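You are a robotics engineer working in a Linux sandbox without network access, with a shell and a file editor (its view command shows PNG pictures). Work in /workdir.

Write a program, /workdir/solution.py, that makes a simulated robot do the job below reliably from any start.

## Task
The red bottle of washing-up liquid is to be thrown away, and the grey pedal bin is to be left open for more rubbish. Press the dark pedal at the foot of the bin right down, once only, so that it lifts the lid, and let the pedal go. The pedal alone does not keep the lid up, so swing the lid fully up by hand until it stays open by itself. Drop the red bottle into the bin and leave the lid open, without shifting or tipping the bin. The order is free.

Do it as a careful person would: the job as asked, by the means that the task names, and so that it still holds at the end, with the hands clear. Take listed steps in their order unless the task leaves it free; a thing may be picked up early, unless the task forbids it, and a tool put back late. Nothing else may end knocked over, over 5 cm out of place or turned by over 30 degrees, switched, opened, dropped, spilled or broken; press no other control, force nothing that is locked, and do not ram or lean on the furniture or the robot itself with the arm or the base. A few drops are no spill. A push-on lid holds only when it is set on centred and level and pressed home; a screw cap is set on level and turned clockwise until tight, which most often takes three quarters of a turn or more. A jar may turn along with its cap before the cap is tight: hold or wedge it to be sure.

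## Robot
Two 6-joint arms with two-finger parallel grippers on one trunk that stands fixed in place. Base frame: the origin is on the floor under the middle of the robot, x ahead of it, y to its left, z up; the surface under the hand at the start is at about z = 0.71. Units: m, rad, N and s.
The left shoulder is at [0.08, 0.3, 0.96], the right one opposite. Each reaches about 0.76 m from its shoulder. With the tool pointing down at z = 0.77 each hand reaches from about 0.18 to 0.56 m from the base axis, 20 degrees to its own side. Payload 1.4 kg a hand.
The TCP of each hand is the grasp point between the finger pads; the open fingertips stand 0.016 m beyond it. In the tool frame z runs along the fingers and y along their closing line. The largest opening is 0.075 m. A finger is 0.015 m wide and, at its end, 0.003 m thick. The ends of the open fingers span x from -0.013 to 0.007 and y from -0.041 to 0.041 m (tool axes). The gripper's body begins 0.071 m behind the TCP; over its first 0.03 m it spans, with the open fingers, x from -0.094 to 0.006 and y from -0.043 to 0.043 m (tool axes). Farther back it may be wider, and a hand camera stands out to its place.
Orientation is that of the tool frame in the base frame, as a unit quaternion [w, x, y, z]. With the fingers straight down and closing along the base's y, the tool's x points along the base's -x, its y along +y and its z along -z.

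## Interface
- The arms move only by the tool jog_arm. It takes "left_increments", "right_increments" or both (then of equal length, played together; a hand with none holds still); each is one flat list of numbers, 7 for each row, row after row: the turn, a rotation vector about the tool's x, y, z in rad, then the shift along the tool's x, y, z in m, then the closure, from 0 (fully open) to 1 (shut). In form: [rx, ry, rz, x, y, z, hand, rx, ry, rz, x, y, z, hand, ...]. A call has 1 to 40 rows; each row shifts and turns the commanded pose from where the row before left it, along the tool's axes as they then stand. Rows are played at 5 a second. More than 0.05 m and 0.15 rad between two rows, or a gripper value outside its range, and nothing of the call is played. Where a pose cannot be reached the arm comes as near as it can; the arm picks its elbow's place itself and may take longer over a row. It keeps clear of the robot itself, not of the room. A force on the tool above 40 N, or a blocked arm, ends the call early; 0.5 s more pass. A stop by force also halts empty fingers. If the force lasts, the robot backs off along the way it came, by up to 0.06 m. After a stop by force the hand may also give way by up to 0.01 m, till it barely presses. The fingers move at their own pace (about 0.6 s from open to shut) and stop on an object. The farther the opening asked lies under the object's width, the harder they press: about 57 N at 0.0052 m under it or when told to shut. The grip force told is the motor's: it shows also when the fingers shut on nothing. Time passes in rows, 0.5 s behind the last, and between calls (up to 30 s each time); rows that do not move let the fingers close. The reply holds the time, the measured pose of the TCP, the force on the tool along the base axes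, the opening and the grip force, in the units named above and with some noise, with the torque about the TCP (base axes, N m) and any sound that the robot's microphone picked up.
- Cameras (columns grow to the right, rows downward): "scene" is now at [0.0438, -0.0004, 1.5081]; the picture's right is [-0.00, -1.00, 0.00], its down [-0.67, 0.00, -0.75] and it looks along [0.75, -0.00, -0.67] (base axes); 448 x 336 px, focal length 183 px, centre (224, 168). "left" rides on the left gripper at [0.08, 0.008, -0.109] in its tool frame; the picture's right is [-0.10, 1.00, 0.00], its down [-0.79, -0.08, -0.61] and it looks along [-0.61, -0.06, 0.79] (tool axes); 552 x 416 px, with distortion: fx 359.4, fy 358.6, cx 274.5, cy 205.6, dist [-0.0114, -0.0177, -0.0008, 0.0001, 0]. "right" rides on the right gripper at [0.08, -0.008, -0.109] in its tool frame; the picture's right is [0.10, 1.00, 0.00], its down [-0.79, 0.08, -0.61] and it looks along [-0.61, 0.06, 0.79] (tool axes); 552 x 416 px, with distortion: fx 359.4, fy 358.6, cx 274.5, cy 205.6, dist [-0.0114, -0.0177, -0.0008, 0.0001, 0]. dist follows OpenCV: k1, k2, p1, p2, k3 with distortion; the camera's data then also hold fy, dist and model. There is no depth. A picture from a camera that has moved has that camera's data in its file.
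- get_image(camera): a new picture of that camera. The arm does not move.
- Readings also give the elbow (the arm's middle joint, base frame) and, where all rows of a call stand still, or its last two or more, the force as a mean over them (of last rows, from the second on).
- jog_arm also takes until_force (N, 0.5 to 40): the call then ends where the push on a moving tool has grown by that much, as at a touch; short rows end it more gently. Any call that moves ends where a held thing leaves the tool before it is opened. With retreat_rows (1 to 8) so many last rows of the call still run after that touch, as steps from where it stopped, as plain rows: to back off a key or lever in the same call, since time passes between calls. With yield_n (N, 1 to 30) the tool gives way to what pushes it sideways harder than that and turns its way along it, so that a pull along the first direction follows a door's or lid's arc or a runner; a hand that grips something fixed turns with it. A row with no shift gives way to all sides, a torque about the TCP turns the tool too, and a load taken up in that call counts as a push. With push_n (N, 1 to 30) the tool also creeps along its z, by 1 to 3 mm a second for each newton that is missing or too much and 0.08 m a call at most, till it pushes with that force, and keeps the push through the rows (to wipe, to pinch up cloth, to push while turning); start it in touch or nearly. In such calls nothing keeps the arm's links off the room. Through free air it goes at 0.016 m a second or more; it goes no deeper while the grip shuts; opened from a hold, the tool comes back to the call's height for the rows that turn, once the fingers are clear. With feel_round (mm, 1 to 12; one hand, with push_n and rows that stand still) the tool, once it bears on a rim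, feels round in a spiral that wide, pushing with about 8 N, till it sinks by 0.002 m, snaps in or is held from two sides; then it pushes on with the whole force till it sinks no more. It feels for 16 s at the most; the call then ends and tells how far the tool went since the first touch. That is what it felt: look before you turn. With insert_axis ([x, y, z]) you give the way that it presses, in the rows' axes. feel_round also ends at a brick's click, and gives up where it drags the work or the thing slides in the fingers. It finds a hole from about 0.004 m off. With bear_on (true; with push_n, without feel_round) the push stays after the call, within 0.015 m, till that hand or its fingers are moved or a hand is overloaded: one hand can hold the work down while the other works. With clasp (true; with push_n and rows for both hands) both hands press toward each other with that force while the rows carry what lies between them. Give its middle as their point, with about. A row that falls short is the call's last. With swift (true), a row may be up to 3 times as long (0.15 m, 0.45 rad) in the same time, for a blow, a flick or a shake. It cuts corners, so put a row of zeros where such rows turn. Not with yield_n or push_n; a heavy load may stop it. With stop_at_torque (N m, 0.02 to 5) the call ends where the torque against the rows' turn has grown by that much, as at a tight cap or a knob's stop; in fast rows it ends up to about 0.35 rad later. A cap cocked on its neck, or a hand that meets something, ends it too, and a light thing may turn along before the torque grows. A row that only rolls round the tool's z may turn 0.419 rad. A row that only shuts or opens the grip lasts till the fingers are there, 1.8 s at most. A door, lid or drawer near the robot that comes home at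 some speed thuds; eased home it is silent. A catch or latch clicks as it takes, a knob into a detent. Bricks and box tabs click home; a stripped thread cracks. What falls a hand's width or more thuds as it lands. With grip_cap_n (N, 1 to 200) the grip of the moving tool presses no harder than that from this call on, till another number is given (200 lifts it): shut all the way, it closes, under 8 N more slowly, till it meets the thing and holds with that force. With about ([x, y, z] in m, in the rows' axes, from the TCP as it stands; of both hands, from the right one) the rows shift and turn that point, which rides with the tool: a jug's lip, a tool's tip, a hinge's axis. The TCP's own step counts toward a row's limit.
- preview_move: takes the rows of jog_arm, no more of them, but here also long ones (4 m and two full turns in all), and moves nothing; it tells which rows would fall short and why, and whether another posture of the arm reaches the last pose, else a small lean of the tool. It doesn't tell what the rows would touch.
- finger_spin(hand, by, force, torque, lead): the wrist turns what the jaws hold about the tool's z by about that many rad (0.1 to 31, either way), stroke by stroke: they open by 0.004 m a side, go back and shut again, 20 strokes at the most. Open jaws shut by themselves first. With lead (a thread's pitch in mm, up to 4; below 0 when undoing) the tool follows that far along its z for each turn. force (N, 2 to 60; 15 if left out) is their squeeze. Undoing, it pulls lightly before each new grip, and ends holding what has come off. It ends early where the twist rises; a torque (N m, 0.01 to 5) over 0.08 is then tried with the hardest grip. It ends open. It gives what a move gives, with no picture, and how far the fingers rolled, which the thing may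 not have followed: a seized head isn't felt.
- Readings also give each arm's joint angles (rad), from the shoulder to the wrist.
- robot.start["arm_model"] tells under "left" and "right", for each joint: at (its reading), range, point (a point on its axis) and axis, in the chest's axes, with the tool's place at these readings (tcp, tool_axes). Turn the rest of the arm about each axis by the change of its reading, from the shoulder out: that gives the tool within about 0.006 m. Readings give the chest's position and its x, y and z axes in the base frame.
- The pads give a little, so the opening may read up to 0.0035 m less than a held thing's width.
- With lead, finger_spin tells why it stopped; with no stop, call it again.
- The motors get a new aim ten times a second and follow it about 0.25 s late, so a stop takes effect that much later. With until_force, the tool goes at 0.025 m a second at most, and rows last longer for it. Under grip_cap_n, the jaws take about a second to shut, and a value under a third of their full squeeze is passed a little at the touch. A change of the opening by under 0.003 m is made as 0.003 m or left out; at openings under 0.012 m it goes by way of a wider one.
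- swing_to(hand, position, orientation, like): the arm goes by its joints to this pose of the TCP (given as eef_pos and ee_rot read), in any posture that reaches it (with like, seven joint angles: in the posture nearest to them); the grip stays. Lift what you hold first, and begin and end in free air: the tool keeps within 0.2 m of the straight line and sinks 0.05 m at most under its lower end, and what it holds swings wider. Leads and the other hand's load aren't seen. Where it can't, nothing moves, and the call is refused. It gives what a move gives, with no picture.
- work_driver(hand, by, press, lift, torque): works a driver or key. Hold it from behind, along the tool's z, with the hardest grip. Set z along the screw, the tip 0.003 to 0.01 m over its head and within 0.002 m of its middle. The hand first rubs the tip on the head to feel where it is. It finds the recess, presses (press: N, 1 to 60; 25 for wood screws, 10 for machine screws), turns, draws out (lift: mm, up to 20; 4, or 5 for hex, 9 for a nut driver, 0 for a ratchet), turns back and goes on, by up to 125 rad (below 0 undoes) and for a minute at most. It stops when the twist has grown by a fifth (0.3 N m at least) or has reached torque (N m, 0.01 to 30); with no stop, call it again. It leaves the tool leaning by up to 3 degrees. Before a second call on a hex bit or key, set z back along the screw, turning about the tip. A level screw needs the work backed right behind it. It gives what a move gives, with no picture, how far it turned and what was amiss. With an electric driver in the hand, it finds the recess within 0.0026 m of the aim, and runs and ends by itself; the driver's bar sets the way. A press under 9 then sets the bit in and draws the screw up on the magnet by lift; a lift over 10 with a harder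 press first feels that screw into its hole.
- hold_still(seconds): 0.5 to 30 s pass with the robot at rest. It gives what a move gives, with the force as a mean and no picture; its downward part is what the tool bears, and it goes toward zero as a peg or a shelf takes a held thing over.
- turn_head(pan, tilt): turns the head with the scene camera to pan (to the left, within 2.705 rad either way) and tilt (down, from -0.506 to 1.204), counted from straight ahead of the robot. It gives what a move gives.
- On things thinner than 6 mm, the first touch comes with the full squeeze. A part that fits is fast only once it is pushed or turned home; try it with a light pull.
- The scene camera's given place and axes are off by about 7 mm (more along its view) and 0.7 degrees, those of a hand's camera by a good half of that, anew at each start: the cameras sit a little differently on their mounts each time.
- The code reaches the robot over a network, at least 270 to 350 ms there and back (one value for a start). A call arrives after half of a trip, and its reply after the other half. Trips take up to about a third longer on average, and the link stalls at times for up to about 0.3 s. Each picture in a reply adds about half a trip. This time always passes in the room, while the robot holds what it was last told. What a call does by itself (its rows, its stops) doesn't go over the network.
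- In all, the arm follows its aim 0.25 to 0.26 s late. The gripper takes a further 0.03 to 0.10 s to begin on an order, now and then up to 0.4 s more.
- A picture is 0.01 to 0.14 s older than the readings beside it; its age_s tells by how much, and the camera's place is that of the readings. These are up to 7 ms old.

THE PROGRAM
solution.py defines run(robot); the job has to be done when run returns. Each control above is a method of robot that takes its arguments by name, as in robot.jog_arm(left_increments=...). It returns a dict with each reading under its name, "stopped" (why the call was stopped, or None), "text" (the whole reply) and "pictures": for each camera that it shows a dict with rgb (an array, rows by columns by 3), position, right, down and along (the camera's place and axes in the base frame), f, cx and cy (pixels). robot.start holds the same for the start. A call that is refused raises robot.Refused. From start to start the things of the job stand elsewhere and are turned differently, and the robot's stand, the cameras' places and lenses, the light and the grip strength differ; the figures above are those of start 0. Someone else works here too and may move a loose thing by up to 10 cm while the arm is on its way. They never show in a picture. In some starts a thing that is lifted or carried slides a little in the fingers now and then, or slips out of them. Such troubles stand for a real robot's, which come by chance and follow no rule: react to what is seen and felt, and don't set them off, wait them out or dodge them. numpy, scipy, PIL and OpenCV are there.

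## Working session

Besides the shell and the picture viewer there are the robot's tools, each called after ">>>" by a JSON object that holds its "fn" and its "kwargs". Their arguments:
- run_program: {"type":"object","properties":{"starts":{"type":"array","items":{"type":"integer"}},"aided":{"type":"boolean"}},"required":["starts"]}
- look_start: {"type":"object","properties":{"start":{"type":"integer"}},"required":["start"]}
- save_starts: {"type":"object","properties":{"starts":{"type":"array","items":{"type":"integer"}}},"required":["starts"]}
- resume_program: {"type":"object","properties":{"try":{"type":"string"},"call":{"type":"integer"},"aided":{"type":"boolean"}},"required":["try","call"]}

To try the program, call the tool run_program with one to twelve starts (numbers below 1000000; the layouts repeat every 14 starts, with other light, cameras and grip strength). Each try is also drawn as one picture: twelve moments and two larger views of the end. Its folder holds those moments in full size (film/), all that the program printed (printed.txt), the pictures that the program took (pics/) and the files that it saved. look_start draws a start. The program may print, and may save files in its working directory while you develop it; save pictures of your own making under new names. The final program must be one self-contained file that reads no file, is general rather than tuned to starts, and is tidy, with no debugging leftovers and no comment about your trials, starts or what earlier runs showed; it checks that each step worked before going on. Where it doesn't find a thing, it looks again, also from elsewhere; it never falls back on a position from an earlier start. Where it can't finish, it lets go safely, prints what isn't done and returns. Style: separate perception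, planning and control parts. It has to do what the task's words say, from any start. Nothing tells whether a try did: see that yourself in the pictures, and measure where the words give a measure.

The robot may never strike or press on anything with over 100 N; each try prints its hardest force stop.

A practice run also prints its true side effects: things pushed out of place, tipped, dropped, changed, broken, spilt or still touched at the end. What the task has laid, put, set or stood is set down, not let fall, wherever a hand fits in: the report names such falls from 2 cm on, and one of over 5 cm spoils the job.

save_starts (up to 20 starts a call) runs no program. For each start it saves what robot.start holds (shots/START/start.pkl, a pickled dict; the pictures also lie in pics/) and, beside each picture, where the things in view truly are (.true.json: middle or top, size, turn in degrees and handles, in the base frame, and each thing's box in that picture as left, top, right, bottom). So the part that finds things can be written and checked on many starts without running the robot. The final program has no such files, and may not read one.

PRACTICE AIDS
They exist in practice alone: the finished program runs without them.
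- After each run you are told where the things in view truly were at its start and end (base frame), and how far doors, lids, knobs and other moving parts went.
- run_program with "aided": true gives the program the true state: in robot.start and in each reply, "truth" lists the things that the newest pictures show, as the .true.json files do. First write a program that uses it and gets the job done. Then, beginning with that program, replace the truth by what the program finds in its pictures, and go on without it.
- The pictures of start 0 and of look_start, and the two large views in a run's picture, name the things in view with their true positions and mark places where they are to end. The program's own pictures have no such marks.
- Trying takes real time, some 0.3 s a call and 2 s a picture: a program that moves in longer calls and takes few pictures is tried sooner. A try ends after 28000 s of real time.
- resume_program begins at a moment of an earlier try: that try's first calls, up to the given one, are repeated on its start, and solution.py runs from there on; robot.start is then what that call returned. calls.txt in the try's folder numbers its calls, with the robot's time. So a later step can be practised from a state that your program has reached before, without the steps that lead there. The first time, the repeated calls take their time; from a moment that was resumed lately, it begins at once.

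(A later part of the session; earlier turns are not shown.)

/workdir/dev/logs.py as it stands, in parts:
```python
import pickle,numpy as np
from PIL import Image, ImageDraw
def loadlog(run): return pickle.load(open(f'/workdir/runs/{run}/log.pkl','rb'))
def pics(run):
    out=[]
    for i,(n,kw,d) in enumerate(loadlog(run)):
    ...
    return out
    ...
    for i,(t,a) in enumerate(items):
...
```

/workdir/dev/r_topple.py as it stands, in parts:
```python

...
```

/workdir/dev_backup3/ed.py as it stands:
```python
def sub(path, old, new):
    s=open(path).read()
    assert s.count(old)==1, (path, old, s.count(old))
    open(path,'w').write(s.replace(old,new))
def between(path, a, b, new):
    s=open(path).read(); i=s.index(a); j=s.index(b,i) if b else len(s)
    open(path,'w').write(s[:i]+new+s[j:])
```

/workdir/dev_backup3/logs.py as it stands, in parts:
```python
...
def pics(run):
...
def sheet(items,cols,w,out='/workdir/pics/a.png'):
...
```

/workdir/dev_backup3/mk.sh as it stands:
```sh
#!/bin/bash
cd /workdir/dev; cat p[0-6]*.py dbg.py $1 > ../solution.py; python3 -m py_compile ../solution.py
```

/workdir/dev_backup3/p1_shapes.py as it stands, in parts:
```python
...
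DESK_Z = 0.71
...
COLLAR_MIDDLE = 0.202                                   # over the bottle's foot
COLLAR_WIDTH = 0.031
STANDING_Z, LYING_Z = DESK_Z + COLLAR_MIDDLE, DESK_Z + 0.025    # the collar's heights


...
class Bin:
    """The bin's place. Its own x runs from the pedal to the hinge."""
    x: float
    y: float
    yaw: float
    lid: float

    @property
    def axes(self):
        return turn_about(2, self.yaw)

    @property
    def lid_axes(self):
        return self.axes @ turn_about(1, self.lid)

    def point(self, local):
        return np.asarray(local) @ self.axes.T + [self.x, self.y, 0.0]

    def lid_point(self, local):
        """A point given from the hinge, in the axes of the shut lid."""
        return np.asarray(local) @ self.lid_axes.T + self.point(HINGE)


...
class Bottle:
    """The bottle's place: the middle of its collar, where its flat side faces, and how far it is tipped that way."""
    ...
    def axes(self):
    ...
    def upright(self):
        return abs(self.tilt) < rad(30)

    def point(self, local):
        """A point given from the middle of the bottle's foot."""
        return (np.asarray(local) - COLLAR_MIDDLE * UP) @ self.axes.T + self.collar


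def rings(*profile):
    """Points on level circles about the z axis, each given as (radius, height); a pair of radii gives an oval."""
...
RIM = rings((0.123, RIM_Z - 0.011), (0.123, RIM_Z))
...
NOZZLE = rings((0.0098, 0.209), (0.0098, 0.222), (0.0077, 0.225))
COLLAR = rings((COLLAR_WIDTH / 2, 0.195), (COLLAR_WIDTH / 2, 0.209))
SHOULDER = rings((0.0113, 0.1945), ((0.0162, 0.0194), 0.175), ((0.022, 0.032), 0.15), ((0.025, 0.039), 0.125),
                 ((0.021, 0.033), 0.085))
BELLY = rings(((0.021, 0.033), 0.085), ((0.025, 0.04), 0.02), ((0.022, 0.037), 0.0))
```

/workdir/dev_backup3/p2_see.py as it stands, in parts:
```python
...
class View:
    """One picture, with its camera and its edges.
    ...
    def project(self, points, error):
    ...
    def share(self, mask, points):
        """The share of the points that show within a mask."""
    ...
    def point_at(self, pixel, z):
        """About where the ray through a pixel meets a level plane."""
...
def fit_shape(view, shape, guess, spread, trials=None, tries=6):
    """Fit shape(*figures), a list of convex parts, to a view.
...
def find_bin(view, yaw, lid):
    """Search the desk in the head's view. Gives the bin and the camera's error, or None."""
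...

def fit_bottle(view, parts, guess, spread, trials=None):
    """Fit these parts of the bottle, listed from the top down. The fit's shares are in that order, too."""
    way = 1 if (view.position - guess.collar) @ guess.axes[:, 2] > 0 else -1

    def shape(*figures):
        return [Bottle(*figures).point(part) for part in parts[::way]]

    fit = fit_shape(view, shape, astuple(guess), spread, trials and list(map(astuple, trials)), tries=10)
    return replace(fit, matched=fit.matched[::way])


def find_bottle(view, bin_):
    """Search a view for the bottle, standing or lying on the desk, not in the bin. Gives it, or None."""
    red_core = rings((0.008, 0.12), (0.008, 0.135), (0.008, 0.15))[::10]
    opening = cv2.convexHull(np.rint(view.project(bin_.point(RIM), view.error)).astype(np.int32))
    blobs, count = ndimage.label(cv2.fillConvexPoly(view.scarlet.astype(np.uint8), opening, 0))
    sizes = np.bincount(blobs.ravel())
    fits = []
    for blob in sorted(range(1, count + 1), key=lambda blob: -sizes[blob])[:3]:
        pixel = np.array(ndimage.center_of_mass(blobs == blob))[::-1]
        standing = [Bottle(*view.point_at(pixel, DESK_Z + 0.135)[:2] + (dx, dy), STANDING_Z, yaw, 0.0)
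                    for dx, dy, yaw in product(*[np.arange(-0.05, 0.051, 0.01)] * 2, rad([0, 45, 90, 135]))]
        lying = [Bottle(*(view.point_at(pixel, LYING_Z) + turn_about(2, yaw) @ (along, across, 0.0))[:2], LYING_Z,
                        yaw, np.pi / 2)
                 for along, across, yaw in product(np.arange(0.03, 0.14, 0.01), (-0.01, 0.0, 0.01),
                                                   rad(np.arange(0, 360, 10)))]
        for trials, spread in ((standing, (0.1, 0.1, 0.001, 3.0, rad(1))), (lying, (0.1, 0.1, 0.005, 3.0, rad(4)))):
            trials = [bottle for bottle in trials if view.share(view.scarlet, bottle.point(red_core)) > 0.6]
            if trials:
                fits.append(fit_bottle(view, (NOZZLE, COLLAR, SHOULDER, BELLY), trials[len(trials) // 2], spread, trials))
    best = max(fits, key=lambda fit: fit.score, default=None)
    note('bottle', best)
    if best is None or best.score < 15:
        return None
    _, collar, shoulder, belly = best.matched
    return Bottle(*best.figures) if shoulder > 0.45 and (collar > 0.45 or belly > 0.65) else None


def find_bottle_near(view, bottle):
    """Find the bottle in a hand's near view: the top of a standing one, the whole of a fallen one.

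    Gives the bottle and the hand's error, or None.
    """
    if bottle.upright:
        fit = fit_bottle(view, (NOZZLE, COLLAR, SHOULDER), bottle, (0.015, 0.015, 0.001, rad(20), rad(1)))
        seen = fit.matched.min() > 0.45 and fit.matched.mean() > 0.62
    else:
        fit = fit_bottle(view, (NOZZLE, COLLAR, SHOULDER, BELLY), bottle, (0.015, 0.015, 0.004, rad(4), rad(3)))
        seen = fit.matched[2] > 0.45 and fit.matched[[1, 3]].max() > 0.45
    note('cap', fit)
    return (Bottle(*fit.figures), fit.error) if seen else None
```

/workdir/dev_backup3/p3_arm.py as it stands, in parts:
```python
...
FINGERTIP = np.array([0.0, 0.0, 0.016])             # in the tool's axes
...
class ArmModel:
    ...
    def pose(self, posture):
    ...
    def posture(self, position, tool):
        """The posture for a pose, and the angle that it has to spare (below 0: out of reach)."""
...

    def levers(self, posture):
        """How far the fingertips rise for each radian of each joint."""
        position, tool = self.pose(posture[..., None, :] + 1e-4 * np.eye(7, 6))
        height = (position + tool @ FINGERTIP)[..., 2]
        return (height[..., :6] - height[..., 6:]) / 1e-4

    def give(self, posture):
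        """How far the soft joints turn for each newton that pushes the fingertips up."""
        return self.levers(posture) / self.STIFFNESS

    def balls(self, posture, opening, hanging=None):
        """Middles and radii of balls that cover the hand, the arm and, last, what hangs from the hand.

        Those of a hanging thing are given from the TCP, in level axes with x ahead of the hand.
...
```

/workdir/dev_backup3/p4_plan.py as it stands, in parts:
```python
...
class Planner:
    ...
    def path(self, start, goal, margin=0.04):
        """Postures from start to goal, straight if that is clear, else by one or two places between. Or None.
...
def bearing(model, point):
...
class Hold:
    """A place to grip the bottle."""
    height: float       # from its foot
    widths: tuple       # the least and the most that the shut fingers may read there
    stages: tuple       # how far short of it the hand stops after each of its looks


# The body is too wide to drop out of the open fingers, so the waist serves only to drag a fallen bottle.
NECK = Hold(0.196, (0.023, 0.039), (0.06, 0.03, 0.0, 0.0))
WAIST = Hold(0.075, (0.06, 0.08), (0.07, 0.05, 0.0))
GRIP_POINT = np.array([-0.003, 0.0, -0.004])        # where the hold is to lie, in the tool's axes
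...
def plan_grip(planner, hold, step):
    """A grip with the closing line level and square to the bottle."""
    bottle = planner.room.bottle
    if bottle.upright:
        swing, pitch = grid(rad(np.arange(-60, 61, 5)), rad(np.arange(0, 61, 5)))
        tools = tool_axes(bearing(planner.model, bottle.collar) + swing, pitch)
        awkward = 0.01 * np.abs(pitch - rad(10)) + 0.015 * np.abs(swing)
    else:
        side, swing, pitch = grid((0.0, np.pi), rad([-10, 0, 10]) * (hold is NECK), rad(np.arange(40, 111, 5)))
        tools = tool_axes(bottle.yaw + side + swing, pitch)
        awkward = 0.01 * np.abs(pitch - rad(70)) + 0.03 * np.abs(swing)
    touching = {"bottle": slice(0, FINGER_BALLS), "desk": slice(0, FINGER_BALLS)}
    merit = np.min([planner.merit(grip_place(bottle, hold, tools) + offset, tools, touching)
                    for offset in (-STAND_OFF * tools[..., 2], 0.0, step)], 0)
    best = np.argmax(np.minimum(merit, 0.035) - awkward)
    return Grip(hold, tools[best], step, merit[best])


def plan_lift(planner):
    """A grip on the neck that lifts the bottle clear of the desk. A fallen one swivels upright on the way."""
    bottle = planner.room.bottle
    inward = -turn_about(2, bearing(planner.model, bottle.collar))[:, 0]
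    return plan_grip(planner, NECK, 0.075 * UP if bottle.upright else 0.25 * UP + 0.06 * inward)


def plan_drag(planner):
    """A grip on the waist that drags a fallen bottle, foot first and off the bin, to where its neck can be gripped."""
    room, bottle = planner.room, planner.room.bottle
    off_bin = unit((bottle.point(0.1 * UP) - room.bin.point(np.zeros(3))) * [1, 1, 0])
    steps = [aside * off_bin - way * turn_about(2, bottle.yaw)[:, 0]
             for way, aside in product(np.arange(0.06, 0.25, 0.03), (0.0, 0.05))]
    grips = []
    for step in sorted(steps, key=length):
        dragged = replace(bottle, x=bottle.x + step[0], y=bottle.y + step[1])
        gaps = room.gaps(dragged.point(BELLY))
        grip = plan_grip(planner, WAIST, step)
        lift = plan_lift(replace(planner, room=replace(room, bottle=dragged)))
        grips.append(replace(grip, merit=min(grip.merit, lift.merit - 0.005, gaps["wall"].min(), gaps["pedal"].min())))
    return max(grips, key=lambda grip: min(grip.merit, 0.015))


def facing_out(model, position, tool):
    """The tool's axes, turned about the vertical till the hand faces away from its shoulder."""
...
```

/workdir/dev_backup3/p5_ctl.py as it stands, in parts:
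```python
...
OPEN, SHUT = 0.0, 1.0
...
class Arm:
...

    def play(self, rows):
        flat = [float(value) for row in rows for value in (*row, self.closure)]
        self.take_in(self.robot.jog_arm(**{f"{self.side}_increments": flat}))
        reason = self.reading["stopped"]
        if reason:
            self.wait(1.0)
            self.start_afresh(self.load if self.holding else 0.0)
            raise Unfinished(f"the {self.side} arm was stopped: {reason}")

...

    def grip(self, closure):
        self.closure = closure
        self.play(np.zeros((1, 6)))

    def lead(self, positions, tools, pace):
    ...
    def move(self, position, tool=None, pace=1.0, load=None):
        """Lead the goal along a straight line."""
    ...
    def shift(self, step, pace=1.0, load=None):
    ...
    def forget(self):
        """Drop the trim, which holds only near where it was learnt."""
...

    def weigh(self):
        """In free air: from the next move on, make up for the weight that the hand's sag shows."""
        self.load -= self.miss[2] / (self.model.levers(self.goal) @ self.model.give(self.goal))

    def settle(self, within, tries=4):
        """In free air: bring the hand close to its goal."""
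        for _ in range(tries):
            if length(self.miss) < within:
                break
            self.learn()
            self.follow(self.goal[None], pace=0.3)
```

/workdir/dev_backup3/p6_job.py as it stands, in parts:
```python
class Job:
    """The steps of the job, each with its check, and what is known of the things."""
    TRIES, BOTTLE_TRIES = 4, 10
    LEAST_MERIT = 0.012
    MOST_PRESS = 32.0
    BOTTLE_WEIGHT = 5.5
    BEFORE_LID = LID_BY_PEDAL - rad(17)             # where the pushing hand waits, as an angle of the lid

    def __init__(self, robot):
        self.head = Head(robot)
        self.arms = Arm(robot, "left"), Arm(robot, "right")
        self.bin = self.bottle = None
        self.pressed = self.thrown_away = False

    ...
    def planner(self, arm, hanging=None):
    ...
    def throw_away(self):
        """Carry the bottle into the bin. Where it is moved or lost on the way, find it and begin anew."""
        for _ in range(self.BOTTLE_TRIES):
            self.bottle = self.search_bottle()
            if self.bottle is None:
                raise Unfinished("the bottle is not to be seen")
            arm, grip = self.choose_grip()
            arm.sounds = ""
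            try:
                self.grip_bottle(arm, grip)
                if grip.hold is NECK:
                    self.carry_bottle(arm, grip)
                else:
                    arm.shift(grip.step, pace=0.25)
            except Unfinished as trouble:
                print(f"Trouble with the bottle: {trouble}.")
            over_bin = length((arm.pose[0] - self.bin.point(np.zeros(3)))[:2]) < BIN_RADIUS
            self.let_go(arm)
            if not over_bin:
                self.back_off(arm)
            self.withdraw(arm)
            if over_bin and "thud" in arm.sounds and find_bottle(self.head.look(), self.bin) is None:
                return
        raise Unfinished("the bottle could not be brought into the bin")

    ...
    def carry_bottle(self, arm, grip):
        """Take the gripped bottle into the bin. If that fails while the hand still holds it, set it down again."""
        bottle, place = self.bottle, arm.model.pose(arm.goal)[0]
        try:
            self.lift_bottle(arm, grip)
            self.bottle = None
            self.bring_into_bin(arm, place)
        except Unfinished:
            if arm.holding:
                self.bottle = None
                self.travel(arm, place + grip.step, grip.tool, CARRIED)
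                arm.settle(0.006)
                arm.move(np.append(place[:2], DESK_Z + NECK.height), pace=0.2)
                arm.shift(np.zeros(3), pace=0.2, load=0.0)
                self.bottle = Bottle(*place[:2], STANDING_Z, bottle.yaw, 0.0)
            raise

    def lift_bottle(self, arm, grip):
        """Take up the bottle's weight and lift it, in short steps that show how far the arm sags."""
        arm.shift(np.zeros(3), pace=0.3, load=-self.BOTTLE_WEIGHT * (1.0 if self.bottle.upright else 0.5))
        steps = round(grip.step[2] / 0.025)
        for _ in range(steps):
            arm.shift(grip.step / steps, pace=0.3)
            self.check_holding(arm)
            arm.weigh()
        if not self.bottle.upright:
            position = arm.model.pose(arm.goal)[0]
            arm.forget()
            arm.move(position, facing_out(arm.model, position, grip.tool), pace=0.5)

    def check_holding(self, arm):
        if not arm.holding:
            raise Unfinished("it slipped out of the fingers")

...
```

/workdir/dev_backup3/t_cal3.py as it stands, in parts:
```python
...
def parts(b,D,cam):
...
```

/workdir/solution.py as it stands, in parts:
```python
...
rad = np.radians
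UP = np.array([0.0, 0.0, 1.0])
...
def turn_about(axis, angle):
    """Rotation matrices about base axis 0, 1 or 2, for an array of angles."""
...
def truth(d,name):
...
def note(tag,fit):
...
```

View /workdir/pics/a.png

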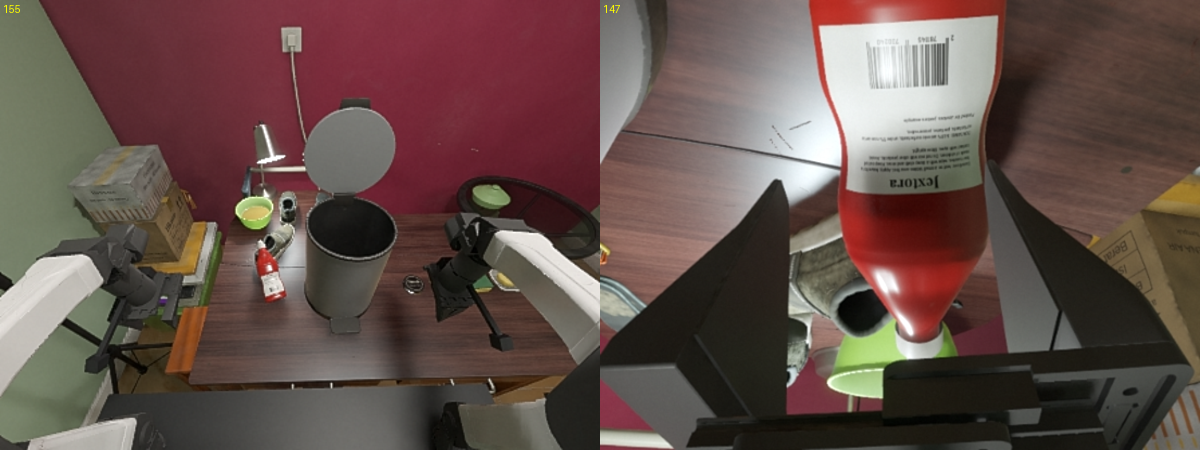

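```bash
cd /workdir && python3 - <<'EOF'
import sys; sys.path.insert(0,'dev')
from ed import *
# shapes
sub('dev/p1_shapes.py','''STANDING_Z, LYING_Z = DESK_Z + COLLAR_MIDDLE, DESK_Z + 0.025    # the collar's heights
''','''BOTTLE_THICKNESS = 0.05
''')
sub('dev/p1_shapes.py','''    @property
    def collar(self):''','''    @classmethod
    def on_desk(cls, x, y, yaw, tilt):
        return cls(x, y, DESK_Z + COLLAR_MIDDLE * np.cos(tilt) + BOTTLE_THICKNESS / 2 * np.sin(tilt), yaw, tilt)

    @property
    def collar(self):''')
between('dev/p2_see.py','def find_bottle(view, bin_):','def find_bottle_near','''def bottle_trials(view, pixel, tilt):
    """Places for a bottle with this tilt that put its red shoulder near a pixel."""
    shoulder = view.point_at(pixel, Bottle.on_desk(0.0, 0.0, 0.0, tilt).point(0.135 * UP)[2])
    if tilt == 0:
        steps = product(np.arange(-0.05, 0.051, 0.01), np.arange(-0.05, 0.051, 0.01), rad(np.arange(0, 180, 45)))
    else:
        steps = product(np.arange(0.03, 0.14, 0.01), (-0.01, 0.0, 0.01), rad(np.arange(0, 360, 10)))
    trials = [Bottle.on_desk(*(shoulder + turn_about(2, yaw) @ (along, across, 0.0))[:2], yaw, tilt)
              for along, across, yaw in steps]
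    red_core = rings((0.008, 0.12), (0.008, 0.135), (0.008, 0.15))[::10]
    return [bottle for bottle in trials if view.share(view.scarlet, bottle.point(red_core)) > 0.6]


def find_bottle(view, bin_):
    """Search a view for the bottle on the desk, not in the bin. Gives it, or None."""
    opening = cv2.convexHull(np.rint(view.project(bin_.point(RIM), view.error)).astype(np.int32))
    blobs, count = ndimage.label(cv2.fillConvexPoly(view.scarlet.astype(np.uint8), opening, 0))
    sizes = np.bincount(blobs.ravel())
    largest = sorted(range(1, count + 1), key=lambda blob: -sizes[blob])[:3]

    # Standing, lying or leaning on something: the tilt, the spread of height and tilt, and what the score must beat.
    stances = ((0.0, 0.001, rad(1), 15), (rad(90), 0.005, rad(4), 15),
               (rad(76), 0.01, rad(4), 25), (rad(62), 0.01, rad(4), 25))
    best, lead = None, 0.0
    for blob, (tilt, z_spread, tilt_spread, least_score) in product(largest, stances):
        trials = bottle_trials(view, np.array(ndimage.center_of_mass(blobs == blob))[::-1], tilt)
        if trials:
            fit = fit_bottle(view, (NOZZLE, COLLAR, SHOULDER, BELLY), trials[len(trials) // 2],
                             (0.1, 0.1, z_spread, 3.0, tilt_spread), trials)
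            if fit.score - least_score > lead:
                best, lead = fit, fit.score - least_score
    note('bottle', best)
    if best is None:
        return None
    _, collar, shoulder, belly = best.matched
    return Bottle(*best.figures) if shoulder > 0.45 and (collar > 0.45 or belly > 0.65) else None


''')
# planning
sub('dev/p4_plan.py','''    widths: tuple       # the least and the most that the shut fingers may read there''','''    widths: tuple       # the least and the most that the shut fingers may read there''')
sub('dev/p4_plan.py','''# The body is too wide to drop out of the open fingers, so the waist serves only to drag a fallen bottle.
NECK = Hold(0.196, (0.023, 0.039), (0.06, 0.03, 0.0, 0.0))
''','''# A standing bottle is carried by its neck, a fallen one by its cap, where the fingers clear its broad shoulder.
# The body is too wide to drop out of the open fingers, so the waist serves only to drag a fallen bottle.
NECK = Hold(0.196, (0.023, 0.039), (0.06, 0.03, 0.0, 0.0))
CAP = replace(NECK, height=0.204)
''')
sub('dev/p4_plan.py','rad([-10, 0, 10]) * (hold is NECK)','rad([-10, 0, 10]) * (hold is CAP)')
sub('dev/p4_plan.py','''    """A grip on the neck that lifts the bottle clear of the desk. A fallen one swivels upright on the way."""
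    bottle = planner.room.bottle
    inward = -turn_about(2, bearing(planner.model, bottle.collar))[:, 0]
    return plan_grip(planner, NECK, 0.075 * UP if bottle.upright else 0.25 * UP + 0.06 * inward)
''','''    """A grip that lifts the bottle clear of the desk. A fallen one swivels upright on the way."""
    bottle = planner.room.bottle
    if bottle.upright:
        return plan_grip(planner, NECK, 0.075 * UP)
    inward = -turn_about(2, bearing(planner.model, bottle.collar))[:, 0]
    return plan_grip(planner, CAP, (DESK_Z + 0.275 - bottle.z) * UP + 0.06 * inward)
''')
sub('dev/p4_plan.py','to where its neck can be gripped','to where its cap can be gripped')
# control
sub('dev/p5_ctl.py','''    def play(self, rows):''','''    def play(self, rows, **options):''')
sub('dev/p5_ctl.py','''_increments": flat}))''','''_increments": flat}, **options))''')
sub('dev/p5_ctl.py','''    def grip(self, closure):
        self.closure = closure
        self.play(np.zeros((1, 6)))
''','''    def grip(self, closure, most_force=200):
        self.closure = closure
        self.play(np.zeros((1, 6)), grip_cap_n=most_force)
''')
between('dev/p5_ctl.py','    def weigh(self):','    def settle','')
sub('dev/p3_arm.py','''    def levers(self, posture):
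        """How far the fingertips rise for each radian of each joint."""
        position, tool = self.pose(posture[..., None, :] + 1e-4 * np.eye(7, 6))
        height = (position + tool @ FINGERTIP)[..., 2]
        return (height[..., :6] - height[..., 6:]) / 1e-4

    def give(self, posture):
        """How far the soft joints turn for each newton that pushes the fingertips up."""
        return self.levers(posture) / self.STIFFNESS
''','''    def give(self, posture):
        """How far the soft joints turn for each newton that pushes the fingertips up."""
        position, tool = self.pose(posture[..., None, :] + 1e-4 * np.eye(7, 6))
        height = (position + tool @ FINGERTIP)[..., 2]
        levers = (height[..., :6] - height[..., 6:]) / 1e-4
        return levers / self.STIFFNESS
''')
sub('dev/p6_job.py','BOTTLE_WEIGHT = 5.5','''BOTTLE_WEIGHT = 6.2
    LIGHT_GRIP = 20                                 # carries the bottle, but lets it swivel''')
sub('dev/p6_job.py','''                if grip.hold is NECK:
                    self.carry_bottle(arm, grip)
                else:
                    arm.shift(grip.step, pace=0.25)
''','''                if grip.hold is WAIST:
                    arm.shift(grip.step, pace=0.25)
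                else:
                    self.carry_bottle(arm, grip)
''')
sub('dev/p6_job.py','''DESK_Z + NECK.height), pace=0.2)''','''DESK_Z + grip.hold.height), pace=0.2)''')
sub('dev/p6_job.py','Bottle(*place[:2], STANDING_Z, bottle.yaw, 0.0)','Bottle.on_desk(*place[:2], bottle.yaw, 0.0)')
between('dev/p6_job.py','    def lift_bottle','    def check_holding','''    def lift_bottle(self, arm, grip):
        """Take up the bottle's weight and lift it gently. A fallen one is then left to hang from a light grip."""
        arm.shift(np.zeros(3), pace=0.3, load=-self.BOTTLE_WEIGHT * (1.0 if self.bottle.upright else 0.5))
        arm.shift(grip.step, pace=0.2, load=-self.BOTTLE_WEIGHT)
        self.check_holding(arm)
        if not self.bottle.upright:
            arm.grip(SHUT, self.LIGHT_GRIP)
            position = arm.model.pose(arm.goal)[0]
            arm.forget()
            arm.move(position, facing_out(arm.model, position, grip.tool), pace=0.5)

''')
EOF
grep -n "STANDING_Z\|LYING_Z\|levers\|weigh\b" dev/p*.py dev/r_*.py; dev/mk.sh
cat > dev/t_lean.py <<'EOF'
import sys,time,os; sys.path.insert(0,'/workdir/dev'); sys.path.insert(0,'/workdir')
os.chdir('/tmp')
from logs import *
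import solution as S
from solution import *
for run in sys.argv[1:]:
    P=pics(run); sc=[x for x in P if x[2]=='scene']
    first=[x for x in sc if x[1].startswith('survey')][0]
    b,err=find_bin(View(first[3]),0.0,0.0)
    seen=set()
    for i,t,c,p,d in sc:
        if not ('search_bottle' in t or 'withdraw' in t): continue
        w=truth(d,'washing-up liquid')
        key=w and (tuple(np.round(w['centre'],2)),w['tilt'])
        if key in seen: continue
        seen.add(key); t0=time.time()
        f=find_bottle(View(p,err),b)
        print(run,i,w and (w['centre'],w['yaw'],w['tilt']),'->',f and (f.point([0,0,0.1125]).round(3),round(np.degrees(f.yaw)),round(np.degrees(f.tilt))),round(time.time()-t0,1))
EOF
python3 dev/t_lean.py 016_start58 016_start56 016_start57 016_start60 016_start61 016_start63 016_start65 016_start68 2>&1 | cut -c1-150
```

```text
dev/p3_arm.py:92:        levers = (height[..., :6] - height[..., 6:]) / 1e-4
dev/p3_arm.py:93:        return levers / self.STIFFNESS
016_start58 4 ([0.436, 0.067, 0.822], 112.0, 0) -> (array([0.44 , 0.068, 0.822]), 18, -1) 2.2
016_start58 60 ([0.55, 0.108, 0.779], 109.0, 64) -> (array([0.604, 0.121, 0.727]), 19, 84) 2.8
016_start56 4 ([0.522, 0.168, 0.822], 20.0, 0) -> (array([0.523, 0.163, 0.822]), 104, 0) 1.9
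016_start56 64 ([0.597, 0.103, 0.735], 51.0, 90) -> (array([0.588, 0.095, 0.75 ]), 324, 98) 3.9
016_start56 81 ([0.491, 0.187, 0.735], 53.0, 90) -> (array([0.487, 0.178, 0.748]), 327, 97) 1.3
016_start56 94 ([0.528, 0.123, 0.735], 51.0, 90) -> (array([0.524, 0.116, 0.743]), 322, 94) 3.9
016_start56 110 ([0.483, 0.197, 0.735], 52.0, 90) -> (array([0.482, 0.191, 0.745]), 326, 94) 3.8
016_start56 145 ([0.526, -0.047, 0.848], 45.0, 5) -> None 0.1
016_start57 4 ([0.461, 0.228, 0.822], -97.0, 0) -> (array([0.445, 0.229, 0.822]), -3, 0) 2.5
016_start57 64 ([0.333, 0.249, 0.735], -99.0, 90) -> (array([0.316, 0.249, 0.732]), 172, 89) 3.1
016_start57 81 ([0.382, 0.241, 0.735], -97.0, 90) -> (array([0.367, 0.24 , 0.735]), 173, 90) 2.4
016_start57 92 ([0.406, 0.304, 0.735], -99.0, 90) -> (array([0.379, 0.307, 0.729]), 171, 88) 3.0
016_start57 137 ([0.55, -0.098, 0.76], -142.0, 90) -> None 0.5
016_start60 4 ([0.466, 0.152, 0.822], -112.0, 0) -> (array([0.46 , 0.161, 0.822]), 163, 0) 4.3
016_start60 61 ([0.344, 0.199, 0.735], -110.0, 90) -> (array([0.342, 0.209, 0.732]), 160, 89) 2.2
016_start60 82 ([0.371, 0.209, 0.735], -95.0, 90) -> (array([0.365, 0.22 , 0.731]), 174, 88) 2.9
016_start60 206 ([0.375, 0.212, 0.735], -97.0, 90) -> (array([0.37 , 0.222, 0.727]), 172, 87) 2.0
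016_start60 238 ([0.593, 0.057, 0.749], -96.0, 90) -> None 3.3
016_start61 4 ([0.516, 0.098, 0.822], 163.0, 0) -> (array([0.516, 0.098, 0.822]), 72, 0) 2.1
016_start61 61 ([0.56, 0.226, 0.735], 157.0, 90) -> (array([0.553, 0.226, 0.744]), 65, 95) 1.5
016_start61 82 ([0.492, 0.195, 0.735], 158.0, 90) -> (array([0.492, 0.195, 0.737]), 67, 92) 4.8
016_start61 109 ([0.513, 0.3, 0.735], 155.0, 90) -> (array([0.511, 0.298, 0.739]), 63, 92) 3.8
016_start61 156 ([0.608, -0.115, 0.844], 70.0, 26) -> None 0.3
016_start63 4 ([0.513, 0.164, 0.822], -24.0, 0) -> (array([0.512, 0.15 , 0.822]), 58, 0) 3.9
016_start63 61 ([0.57, 0.282, 0.735], -26.0, 90) -> (array([0.568, 0.265, 0.739]), 62, 92) 5.1
016_start63 96 ([0.583, -0.141, 0.847], -110.0, 2) -> None 0.1
016_start65 4 ([0.436, 0.21, 0.822], 50.0, 0) -> (array([0.44 , 0.213, 0.822]), 141, 0) 2.6
016_start65 49 None -> None 0.7
016_start65 63 ([0.309, 0.286, 0.735], 75.0, 90) -> (array([0.315, 0.288, 0.732]), 167, 87) 4.7
016_start65 80 ([0.356, 0.276, 0.735], 75.0, 90) -> (array([0.361, 0.278, 0.733]), 167, 88) 3.8
016_start65 125 ([0.557, -0.098, 0.759], -176.0, 90) -> None 0.3
016_start68 4 ([0.51, 0.231, 0.822], -159.0, 0) -> (array([0.496, 0.225, 0.822]), 111, 0) 2.7
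016_start68 68 ([0.562, 0.11, 0.735], -128.0, 90) -> (array([0.548, 0.103, 0.737]), 322, 91) 3.6
016_start68 85 ([0.525, 0.183, 0.735], -128.0, 90) -> (array([0.511, 0.176, 0.739]), 322, 91) 3.3
016_start68 129 ([0.477, -0.052, 0.847], -133.0, 0) -> None 1.1
```

```bash
cd /workdir && cat > dev/t_lean2.py <<'EOF'
import sys,time,os; sys.path.insert(0,'/workdir/dev'); sys.path.insert(0,'/workdir')
os.chdir('/tmp')
from logs import *
import solution as S
from solution import *
for run in sys.argv[1:]:
    P=pics(run); sc=[x for x in P if x[2]=='scene']
    first=[x for x in sc if x[1].startswith('survey')][0]
    b,err=find_bin(View(first[3]),0.0,0.0)
    seen=set()
    for i,t,c,p,d in sc:
        if not ('search_bottle' in t or 'withdraw' in t): continue
        w=truth(d,'washing-up liquid')
        key=w and (tuple(np.round(w['centre'],2)),w['tilt'])
        if key in seen or not w or np.hypot(w['centre'][0]-b.x,w['centre'][1]-b.y)<0.125: continue
        seen.add(key)
        view=View(p,err)
        pix=view.project(np.array([w['centre']]),view.error)[0]
        blobs,count=ndimage.label(view.scarlet); sizes=np.bincount(blobs.ravel())
        cs=[np.array(ndimage.center_of_mass(blobs==k))[::-1] for k in sorted(range(1,count+1),key=lambda k:-sizes[k])[:3]]
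        out=[]
        for tilt,zs,ts in ((0,0.001,1),(90,0.003,1),(76,0.004,2),(62,0.004,2)):
            best=None
            for px in cs:
                tr=bottle_trials(view,px,rad(tilt))
                if tr:
                    f=fit_bottle(view,(NOZZLE,COLLAR,SHOULDER,BELLY),tr[len(tr)//2],(0.1,0.1,zs,3.0,rad(ts)),tr)
                    if best is None or f.score>best.score: best=f
            out.append(best and (round(best.score),round(np.degrees(best.figures[4])),*np.round(1000*(Bottle(*best.figures).point([0,0,0.1125])-w['centre'])[:2]).astype(int).tolist()))
        print(run[4:],i,w['tilt'],*out)
EOF
python3 dev/t_lean2.py 016_start58 016_start56 016_start57 016_start60 016_start61 016_start63 016_start65 016_start68 2>&1 | cut -c1-150
```

```text
start58 4 0 (31, -1, 4, 1) (15, 90, 60, 11) (17, 76, 28, 5) (20, 63, 31, 3)
start58 60 64 (16, 1, -27, -7) (23, 90, 46, 11) (29, 76, 14, 3) (28, 62, -1, 0)
start56 4 0 (30, 0, 1, -5) (15, 90, 63, 2) (14, 76, 54, 16) (12, 61, -22, 1)
start56 64 90 (11, -1, -60, -33) (26, 91, 2, -7) (20, 75, -17, -8) (18, 60, -33, -15)
start56 81 90 (6, 0, -63, -18) (31, 90, 1, -5) (29, 77, -9, -11) (28, 62, -23, -16)
start56 94 90 (9, -1, -47, -32) (28, 90, 0, -6) (25, 77, -6, -16) (24, 60, -27, -13)
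start56 110 90 (8, 0, -50, -28) (33, 90, 3, -4) (28, 77, -11, -10) (27, 61, -23, -14)
start57 4 0 (33, 0, -16, 1) (17, 89, 40, 34) (21, 78, 25, 24) (15, 63, 12, 15)
start57 64 90 (7, -1, -93, -43) (47, 90, -17, 0) (41, 79, -23, -12) (34, 66, -44, -16)
start57 81 90 (6, 0, -76, -23) (44, 90, -15, -1) (43, 75, -33, -7) (26, 64, -20, -17)
start57 92 90 (10, 1, -67, -6) (29, 90, -13, 4) (29, 75, -32, -5) (31, 66, -50, -21)
start60 4 0 (40, 0, -6, 9) (19, 90, 50, 34) (19, 76, 13, 19) (16, 62, -2, 19)
start60 61 90 (9, 0, -90, -22) (56, 90, -3, 10) (56, 79, -17, 2) (40, 63, -26, -4)
start60 82 90 (7, 0, -54, -18) (51, 89, -6, 10) (43, 79, -15, 0) (33, 65, -29, -6)
start60 206 90 (11, 0, -56, -16) (40, 90, -5, 8) (31, 77, -11, 0) (29, 65, -31, -7)
start60 238 90 (18, 0, -133, -2) (22, 90, 0, 4) (21, 76, -14, -1) (17, 62, -42, -1)
start61 4 0 (30, 0, 0, 0) (17, 90, 78, 29) (18, 75, 54, 14) (13, 62, -1, 4)
start61 61 90 (8, 0, -35, 2) (36, 91, -1, 3) (31, 78, -18, 0) (29, 62, -29, -3)
start61 82 90 (11, -1, -32, -8) (35, 90, 1, 0) (30, 77, -15, -10) (27, 62, -38, -34)
start61 109 90 (11, 0, -55, -25) (28, 90, -2, 28) (27, 77, -23, 7) (26, 63, -37, -6)
start63 4 0 (43, 0, -1, -14) (20, 89, 63, 5) (18, 76, 56, 4) (14, 60, 15, -6)
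start63 61 90 (13, 0, -63, -43) (37, 90, 1, -16) (35, 75, -6, -18) (33, 61, -18, -24)
start65 4 0 (34, 0, 4, 3) (14, 90, 84, 31) (15, 74, 47, 31) (13, 63, -19, 1)
start65 63 90 (18, 0, -36, -14) (53, 89, 5, 2) (49, 77, -4, -9) (39, 67, -20, -18)
start65 80 90 (11, 1, -58, -16) (49, 89, 5, 2) (45, 77, -6, -9) (34, 67, -16, -21)
start68 4 0 (30, 0, -14, -6) (17, 90, 41, 35) (13, 76, -12, 15) (13, 62, -33, 7)
start68 68 90 (12, 0, -78, -27) (31, 90, -12, -5) (26, 76, -26, -8) (28, 62, -39, -14)
start68 85 90 (10, 0, -125, 30) (31, 90, -13, -6) (31, 78, -29, -12) (26, 61, -43, -16)
```

```bash
cd /workdir && python3 - <<'EOF'
import sys; sys.path.insert(0,'dev')
from ed import *
sub('dev/p1_shapes.py','''        return abs(self.tilt) < rad(30)
''','''        return abs(self.tilt) < rad(30)

    @property
    def leaning(self):
        return rad(30) <= self.tilt < rad(84)
''')
between('dev/p2_see.py','def fit_bottle(','def bottle_trials','''def fit_bottle(view, parts, guess, place_spread, yaw_spread, trials=None):
    """Fit these parts of the bottle, listed from the top down. The fit's shares are in that order, too."""
    way = 1 if (view.position - guess.collar) @ guess.axes[:, 2] > 0 else -1
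    z_spread, tilt_spread = (0.015, rad(8)) if guess.leaning else (0.001, rad(1))

    def shape(*figures):
        return [Bottle(*figures).point(part) for part in parts[::way]]

    spread = (place_spread, place_spread, z_spread, yaw_spread, tilt_spread)
    fit = fit_shape(view, shape, astuple(guess), spread, trials and list(map(astuple, trials)), tries=10)
    return replace(fit, matched=fit.matched[::way])


''')
between('dev/p2_see.py','    # Standing, lying or leaning','    note(\'bottle\'','''    # It may stand, lie or lean on something. The last is seldom, so it needs a higher score.
    best, lead = None, 0.0
    for blob, (tilt, least_score) in product(largest, ((0.0, 15), (rad(90), 15), (rad(68), 21))):
        trials = bottle_trials(view, np.array(ndimage.center_of_mass(blobs == blob))[::-1], tilt)
        if trials:
            fit = fit_bottle(view, BOTTLE, trials[len(trials) // 2], 0.1, 3.0, trials)
            if fit.score - least_score > lead:
                best, lead = fit, fit.score - least_score
''')
sub('dev/p2_see.py','fit_bottle(view, (NOZZLE, COLLAR, SHOULDER), bottle, (0.015, 0.015, 0.001, rad(20), rad(1)))','fit_bottle(view, BOTTLE[:3], bottle, 0.015, rad(20))')
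sub('dev/p2_see.py','fit_bottle(view, (NOZZLE, COLLAR, SHOULDER, BELLY), bottle, (0.015, 0.015, 0.004, rad(4), rad(3)))','fit_bottle(view, BOTTLE, bottle, 0.015, rad(4))')
sub('dev/p1_shapes.py','''((0.022, 0.037), 0.0))
''','''((0.022, 0.037), 0.0))
BOTTLE = (NOZZLE, COLLAR, SHOULDER, BELLY)
''')
EOF
dev/mk.sh; python3 dev/t_lean.py 016_start58 016_start56 016_start57 016_start60 016_start61 016_start63 016_start65 016_start68 015_start49 2>&1 | grep -v ', 0) -> (' | sed 's/array//' | cut -c5-120
```

```text
start58 60 ([0.55, 0.108, 0.779], 109.0, 64) -> (([0.596, 0.119, 0.735]), 18, 90) 2.1
start56 64 ([0.597, 0.103, 0.735], 51.0, 90) -> (([0.599, 0.096, 0.736]), 321, 91) 3.3
start56 81 ([0.491, 0.187, 0.735], 53.0, 90) -> None 1.0
start56 94 ([0.528, 0.123, 0.735], 51.0, 90) -> (([0.528, 0.117, 0.736]), 320, 90) 3.1
start56 110 ([0.483, 0.197, 0.735], 52.0, 90) -> (([0.486, 0.193, 0.736]), 323, 90) 3.6
start56 145 ([0.526, -0.047, 0.848], 45.0, 5) -> None 0.1
start57 64 ([0.333, 0.249, 0.735], -99.0, 90) -> (([0.316, 0.249, 0.734]), 172, 90) 2.6
start57 81 ([0.382, 0.241, 0.735], -97.0, 90) -> (([0.366, 0.24 , 0.735]), 173, 90) 2.0
start57 92 ([0.406, 0.304, 0.735], -99.0, 90) -> (([0.367, 0.293, 0.765]), 179, 72) 2.6
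start57 137 ([0.55, -0.098, 0.76], -142.0, 90) -> None 0.4
start60 61 ([0.344, 0.199, 0.735], -110.0, 90) -> (([0.341, 0.209, 0.734]), 159, 90) 1.7
start60 82 ([0.371, 0.209, 0.735], -95.0, 90) -> (([0.366, 0.219, 0.734]), 174, 89) 2.3
start60 206 ([0.375, 0.212, 0.735], -97.0, 90) -> (([0.369, 0.221, 0.733]), 172, 89) 1.6
start60 238 ([0.593, 0.057, 0.749], -96.0, 90) -> None 2.8
start61 61 ([0.56, 0.226, 0.735], 157.0, 90) -> (([0.559, 0.229, 0.736]), 67, 91) 1.3
start61 82 ([0.492, 0.195, 0.735], 158.0, 90) -> (([0.492, 0.195, 0.736]), 68, 90) 4.1
start61 109 ([0.513, 0.3, 0.735], 155.0, 90) -> (([0.512, 0.33 , 0.735]), 272, 90) 3.1
start61 156 ([0.608, -0.115, 0.844], 70.0, 26) -> None 0.2
start63 61 ([0.57, 0.282, 0.735], -26.0, 90) -> (([0.571, 0.266, 0.736]), 62, 90) 3.9
start63 96 ([0.583, -0.141, 0.847], -110.0, 2) -> None 0.1
start65 49 None -> None 0.5
start65 63 ([0.309, 0.286, 0.735], 75.0, 90) -> (([0.314, 0.288, 0.734]), 166, 89) 3.7
start65 80 ([0.356, 0.276, 0.735], 75.0, 90) -> (([0.361, 0.277, 0.734]), 166, 89) 2.9
start65 125 ([0.557, -0.098, 0.759], -176.0, 90) -> None 0.3
start68 68 ([0.562, 0.11, 0.735], -128.0, 90) -> (([0.55 , 0.105, 0.735]), 322, 90) 2.7
start68 85 ([0.525, 0.183, 0.735], -128.0, 90) -> (([0.513, 0.177, 0.735]), 322, 90) 2.6
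start68 129 ([0.477, -0.052, 0.847], -133.0, 0) -> None 0.8
eback (most recent call last):
le "/workdir/dev/t_lean.py", line 8, in <module>
first=[x for x in sc if x[1].startswith('survey')][0]
      ~~~~~~~~~~~~~~~~~~~~~~~~~~~~~~~~~~~~~~~~~~~~^^^
xError: list index out of range
```

```bash
cd /workdir && python3 - <<'EOF'
import sys; sys.path.insert(0,'dev')
from logs import *
it=[]
for run,k in (('016_start61',109),('016_start56',81),('016_start57',92)):
    p=[x for x in pics(run) if x[0]==k][0][3]['rgb']
    it.append((f'{run} {k}',np.ascontiguousarray(p[120:260,110:280])))
sheet(it,3,450)
EOF
```

```text
(no output)
```

View /workdir/pics/a.png

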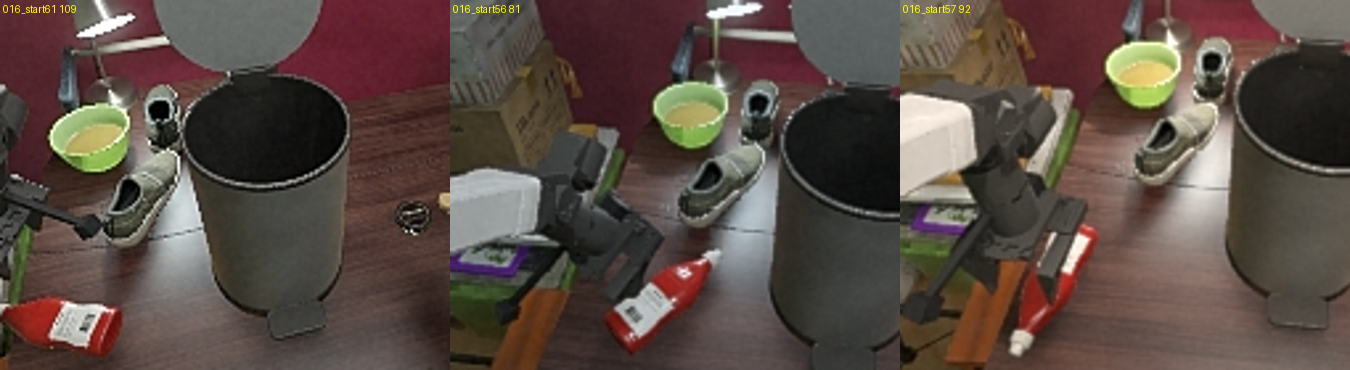

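```bash
cd /workdir && python3 - <<'EOF'
import sys; sys.path.insert(0,'dev')
from ed import *
sub('dev/p1_shapes.py','''
    @property
    def leaning(self):
        return rad(30) <= self.tilt < rad(84)
''','')
sub('dev/p2_see.py','(0.015, rad(8)) if guess.leaning else (0.001, rad(1))','(0.001, rad(1)) if guess.upright else FLAT')
between('dev/p2_see.py','    # It may stand, lie or lean','    note(\'bottle\'','''    fits = []
    for blob, tilt in product(largest, (0.0, np.pi / 2)):
        trials = bottle_trials(view, np.array(ndimage.center_of_mass(blobs == blob))[::-1], tilt)
        if trials:
            fits.append(fit_bottle(view, BOTTLE, trials[len(trials) // 2], 0.1, 3.0, trials))
    best = max(fits, key=lambda fit: fit.score, default=None)
''')
sub('dev/p2_see.py','''    if best is None:
        return None
    _, collar''','''    if best is None or best.score < 15:
        return None
    _, collar''')
sub('dev/p2_see.py','for the bottle on the desk, not','for the bottle, standing or lying on the desk, not')
EOF
dev/mk.sh; cat > dev/t_flat.py <<'EOF'
import sys,time,os; sys.path.insert(0,'/workdir/dev'); sys.path.insert(0,'/workdir')
os.chdir('/tmp')
from logs import *
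import solution as S
from solution import *
sets=[(0.001,1),(0.003,2),(0.005,4)]
res={s:[] for s in sets}
for run in sys.argv[1:]:
    P=pics(run); sc=[x for x in P if x[2]=='scene']
    first=[x for x in sc if x[1].startswith('survey')][0]
    S.FLAT=(0.003,rad(2))
    b,err=find_bin(View(first[3]),0.0,0.0)
    n=0
    for i,t,c,p,d in sc:
        if not ('search_bottle' in t): continue
        w=truth(d,'washing-up liquid')
        if not w or w['tilt']<85 or np.hypot(w['centre'][0]-b.x,w['centre'][1]-b.y)<0.125: continue
        n+=1
        if n>5: break
        v=View(p,err); out=[]
        for s in sets:
            S.FLAT=(s[0],rad(s[1])); f=find_bottle(v,b)
            dy=f and (np.degrees(f.yaw)-w['yaw']+90+90)%180-90
            out.append(f and (*np.round(1000*(f.point([0,0,0.1125])-w['centre'])).astype(int).tolist(),round(dy),round(np.degrees(f.tilt))))
        print(run[4:],i,*out,flush=True)
EOF
(python3 dev/t_flat.py 016_start56 016_start57 016_start60 > /tmp/a.txt & python3 dev/t_flat.py 016_start61 016_start63 016_start65 016_start68 013_start49 > /tmp/b.txt; wait); cat /tmp/a.txt /tmp/b.txt
```

```text
start56 67 (0, -7, 0, -2, 90) (-1, -7, 2, -1, 91) (-2, -7, 5, 0, 92)
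start56 83 (1, -5, 1, 0, 91) (0, -7, 6, 1, 93) (-4, -9, 15, 3, 98)
start56 96 (1, -5, 1, 0, 91) (-1, -6, 5, 1, 93) (-7, -8, 14, 3, 98)
start56 112 (3, -3, 1, 1, 90) (2, -4, 3, 2, 91) (-1, -6, 9, 4, 94)
start57 67 (-17, 0, -1, 1, 90) (-17, 0, -2, 1, 89) (-16, 0, -2, 1, 89)
start57 83 (-16, -1, 0, 0, 90) (-16, -1, 0, 0, 90) (-16, -1, -1, 0, 90)
start57 94 (-12, -1, 0, 1, 90) (-12, -2, 1, 0, 90) (-12, -2, 1, 0, 91)
start60 64 (-3, 9, 0, -1, 90) (-2, 10, -1, -1, 90) (-2, 10, -2, -1, 89)
start60 84 (-5, 10, -1, -1, 90) (-5, 10, -2, -1, 90) (-5, 10, -3, -1, 90)
start60 105 (-7, 9, 0, -1, 90) (-7, 9, -1, -1, 90) (-7, 9, -1, -1, 90)
start60 122 (-6, 9, 0, -1, 90) (-7, 9, 0, -1, 90) (-6, 9, -1, -1, 90)
start60 139 (-1, 9, 0, -1, 90) (-1, 8, 1, -1, 90) (-1, 9, 0, -1, 90)
start61 64 (0, 2, 1, 0, 91) (-3, 1, 4, -1, 93) (-6, 0, 9, -2, 95)
start61 84 (-1, 0, 0, 0, 90) (-1, 0, 1, 0, 91) (-1, 0, 2, 0, 92)
start61 111 (-1, 0, 1, 0, 90) (-2, -1, 2, -1, 91) (-3, -2, 5, -1, 93)
start61 120 (-1, 0, 1, 0, 90) (1, -1, -1, 2, 90) (-2, -1, 3, -1, 92)
start63 64 (2, -17, 0, -1, 90) (2, -17, 0, -2, 91) (2, -17, 1, -2, 91)
start65 66 (6, 2, -1, 1, 90) (6, 2, -2, 1, 89) (6, 3, -3, 2, 88)
start65 82 (5, 2, -1, 1, 89) (5, 2, -2, 2, 89) (5, 2, -2, 2, 88)
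start68 71 (-15, -7, 0, -1, 90) (-17, -8, 2, -1, 91) (-19, -8, 5, 0, 93)
start68 87 (-12, -6, 0, 0, 90) (-13, -6, 1, 0, 90) (-14, -7, 4, 0, 91)
start49 118 (2, 4, 0, 0, 90) (1, 4, 1, 0, 91) (0, 3, 5, 1, 93)
start49 120 (0, 4, 1, 1, 91) (-1, 3, 5, 2, 93) (-5, 2, 11, 4, 97)
```

```bash
cd /workdir && python3 - <<'EOF'
import sys; sys.path.insert(0,'dev')
from ed import *
sub('dev/p2_see.py','''    z_spread, tilt_spread = (0.001, rad(1)) if guess.upright else FLAT
''','')
sub('dev/p2_see.py','(place_spread, place_spread, z_spread, yaw_spread, tilt_spread)','(place_spread, place_spread, 0.001, yaw_spread, rad(1))')
EOF
dev/mk.sh r_topple.py; python3 -m pyflakes solution.py 2>&1 | head
```

```text
python3.13: No module named pyflakes
```

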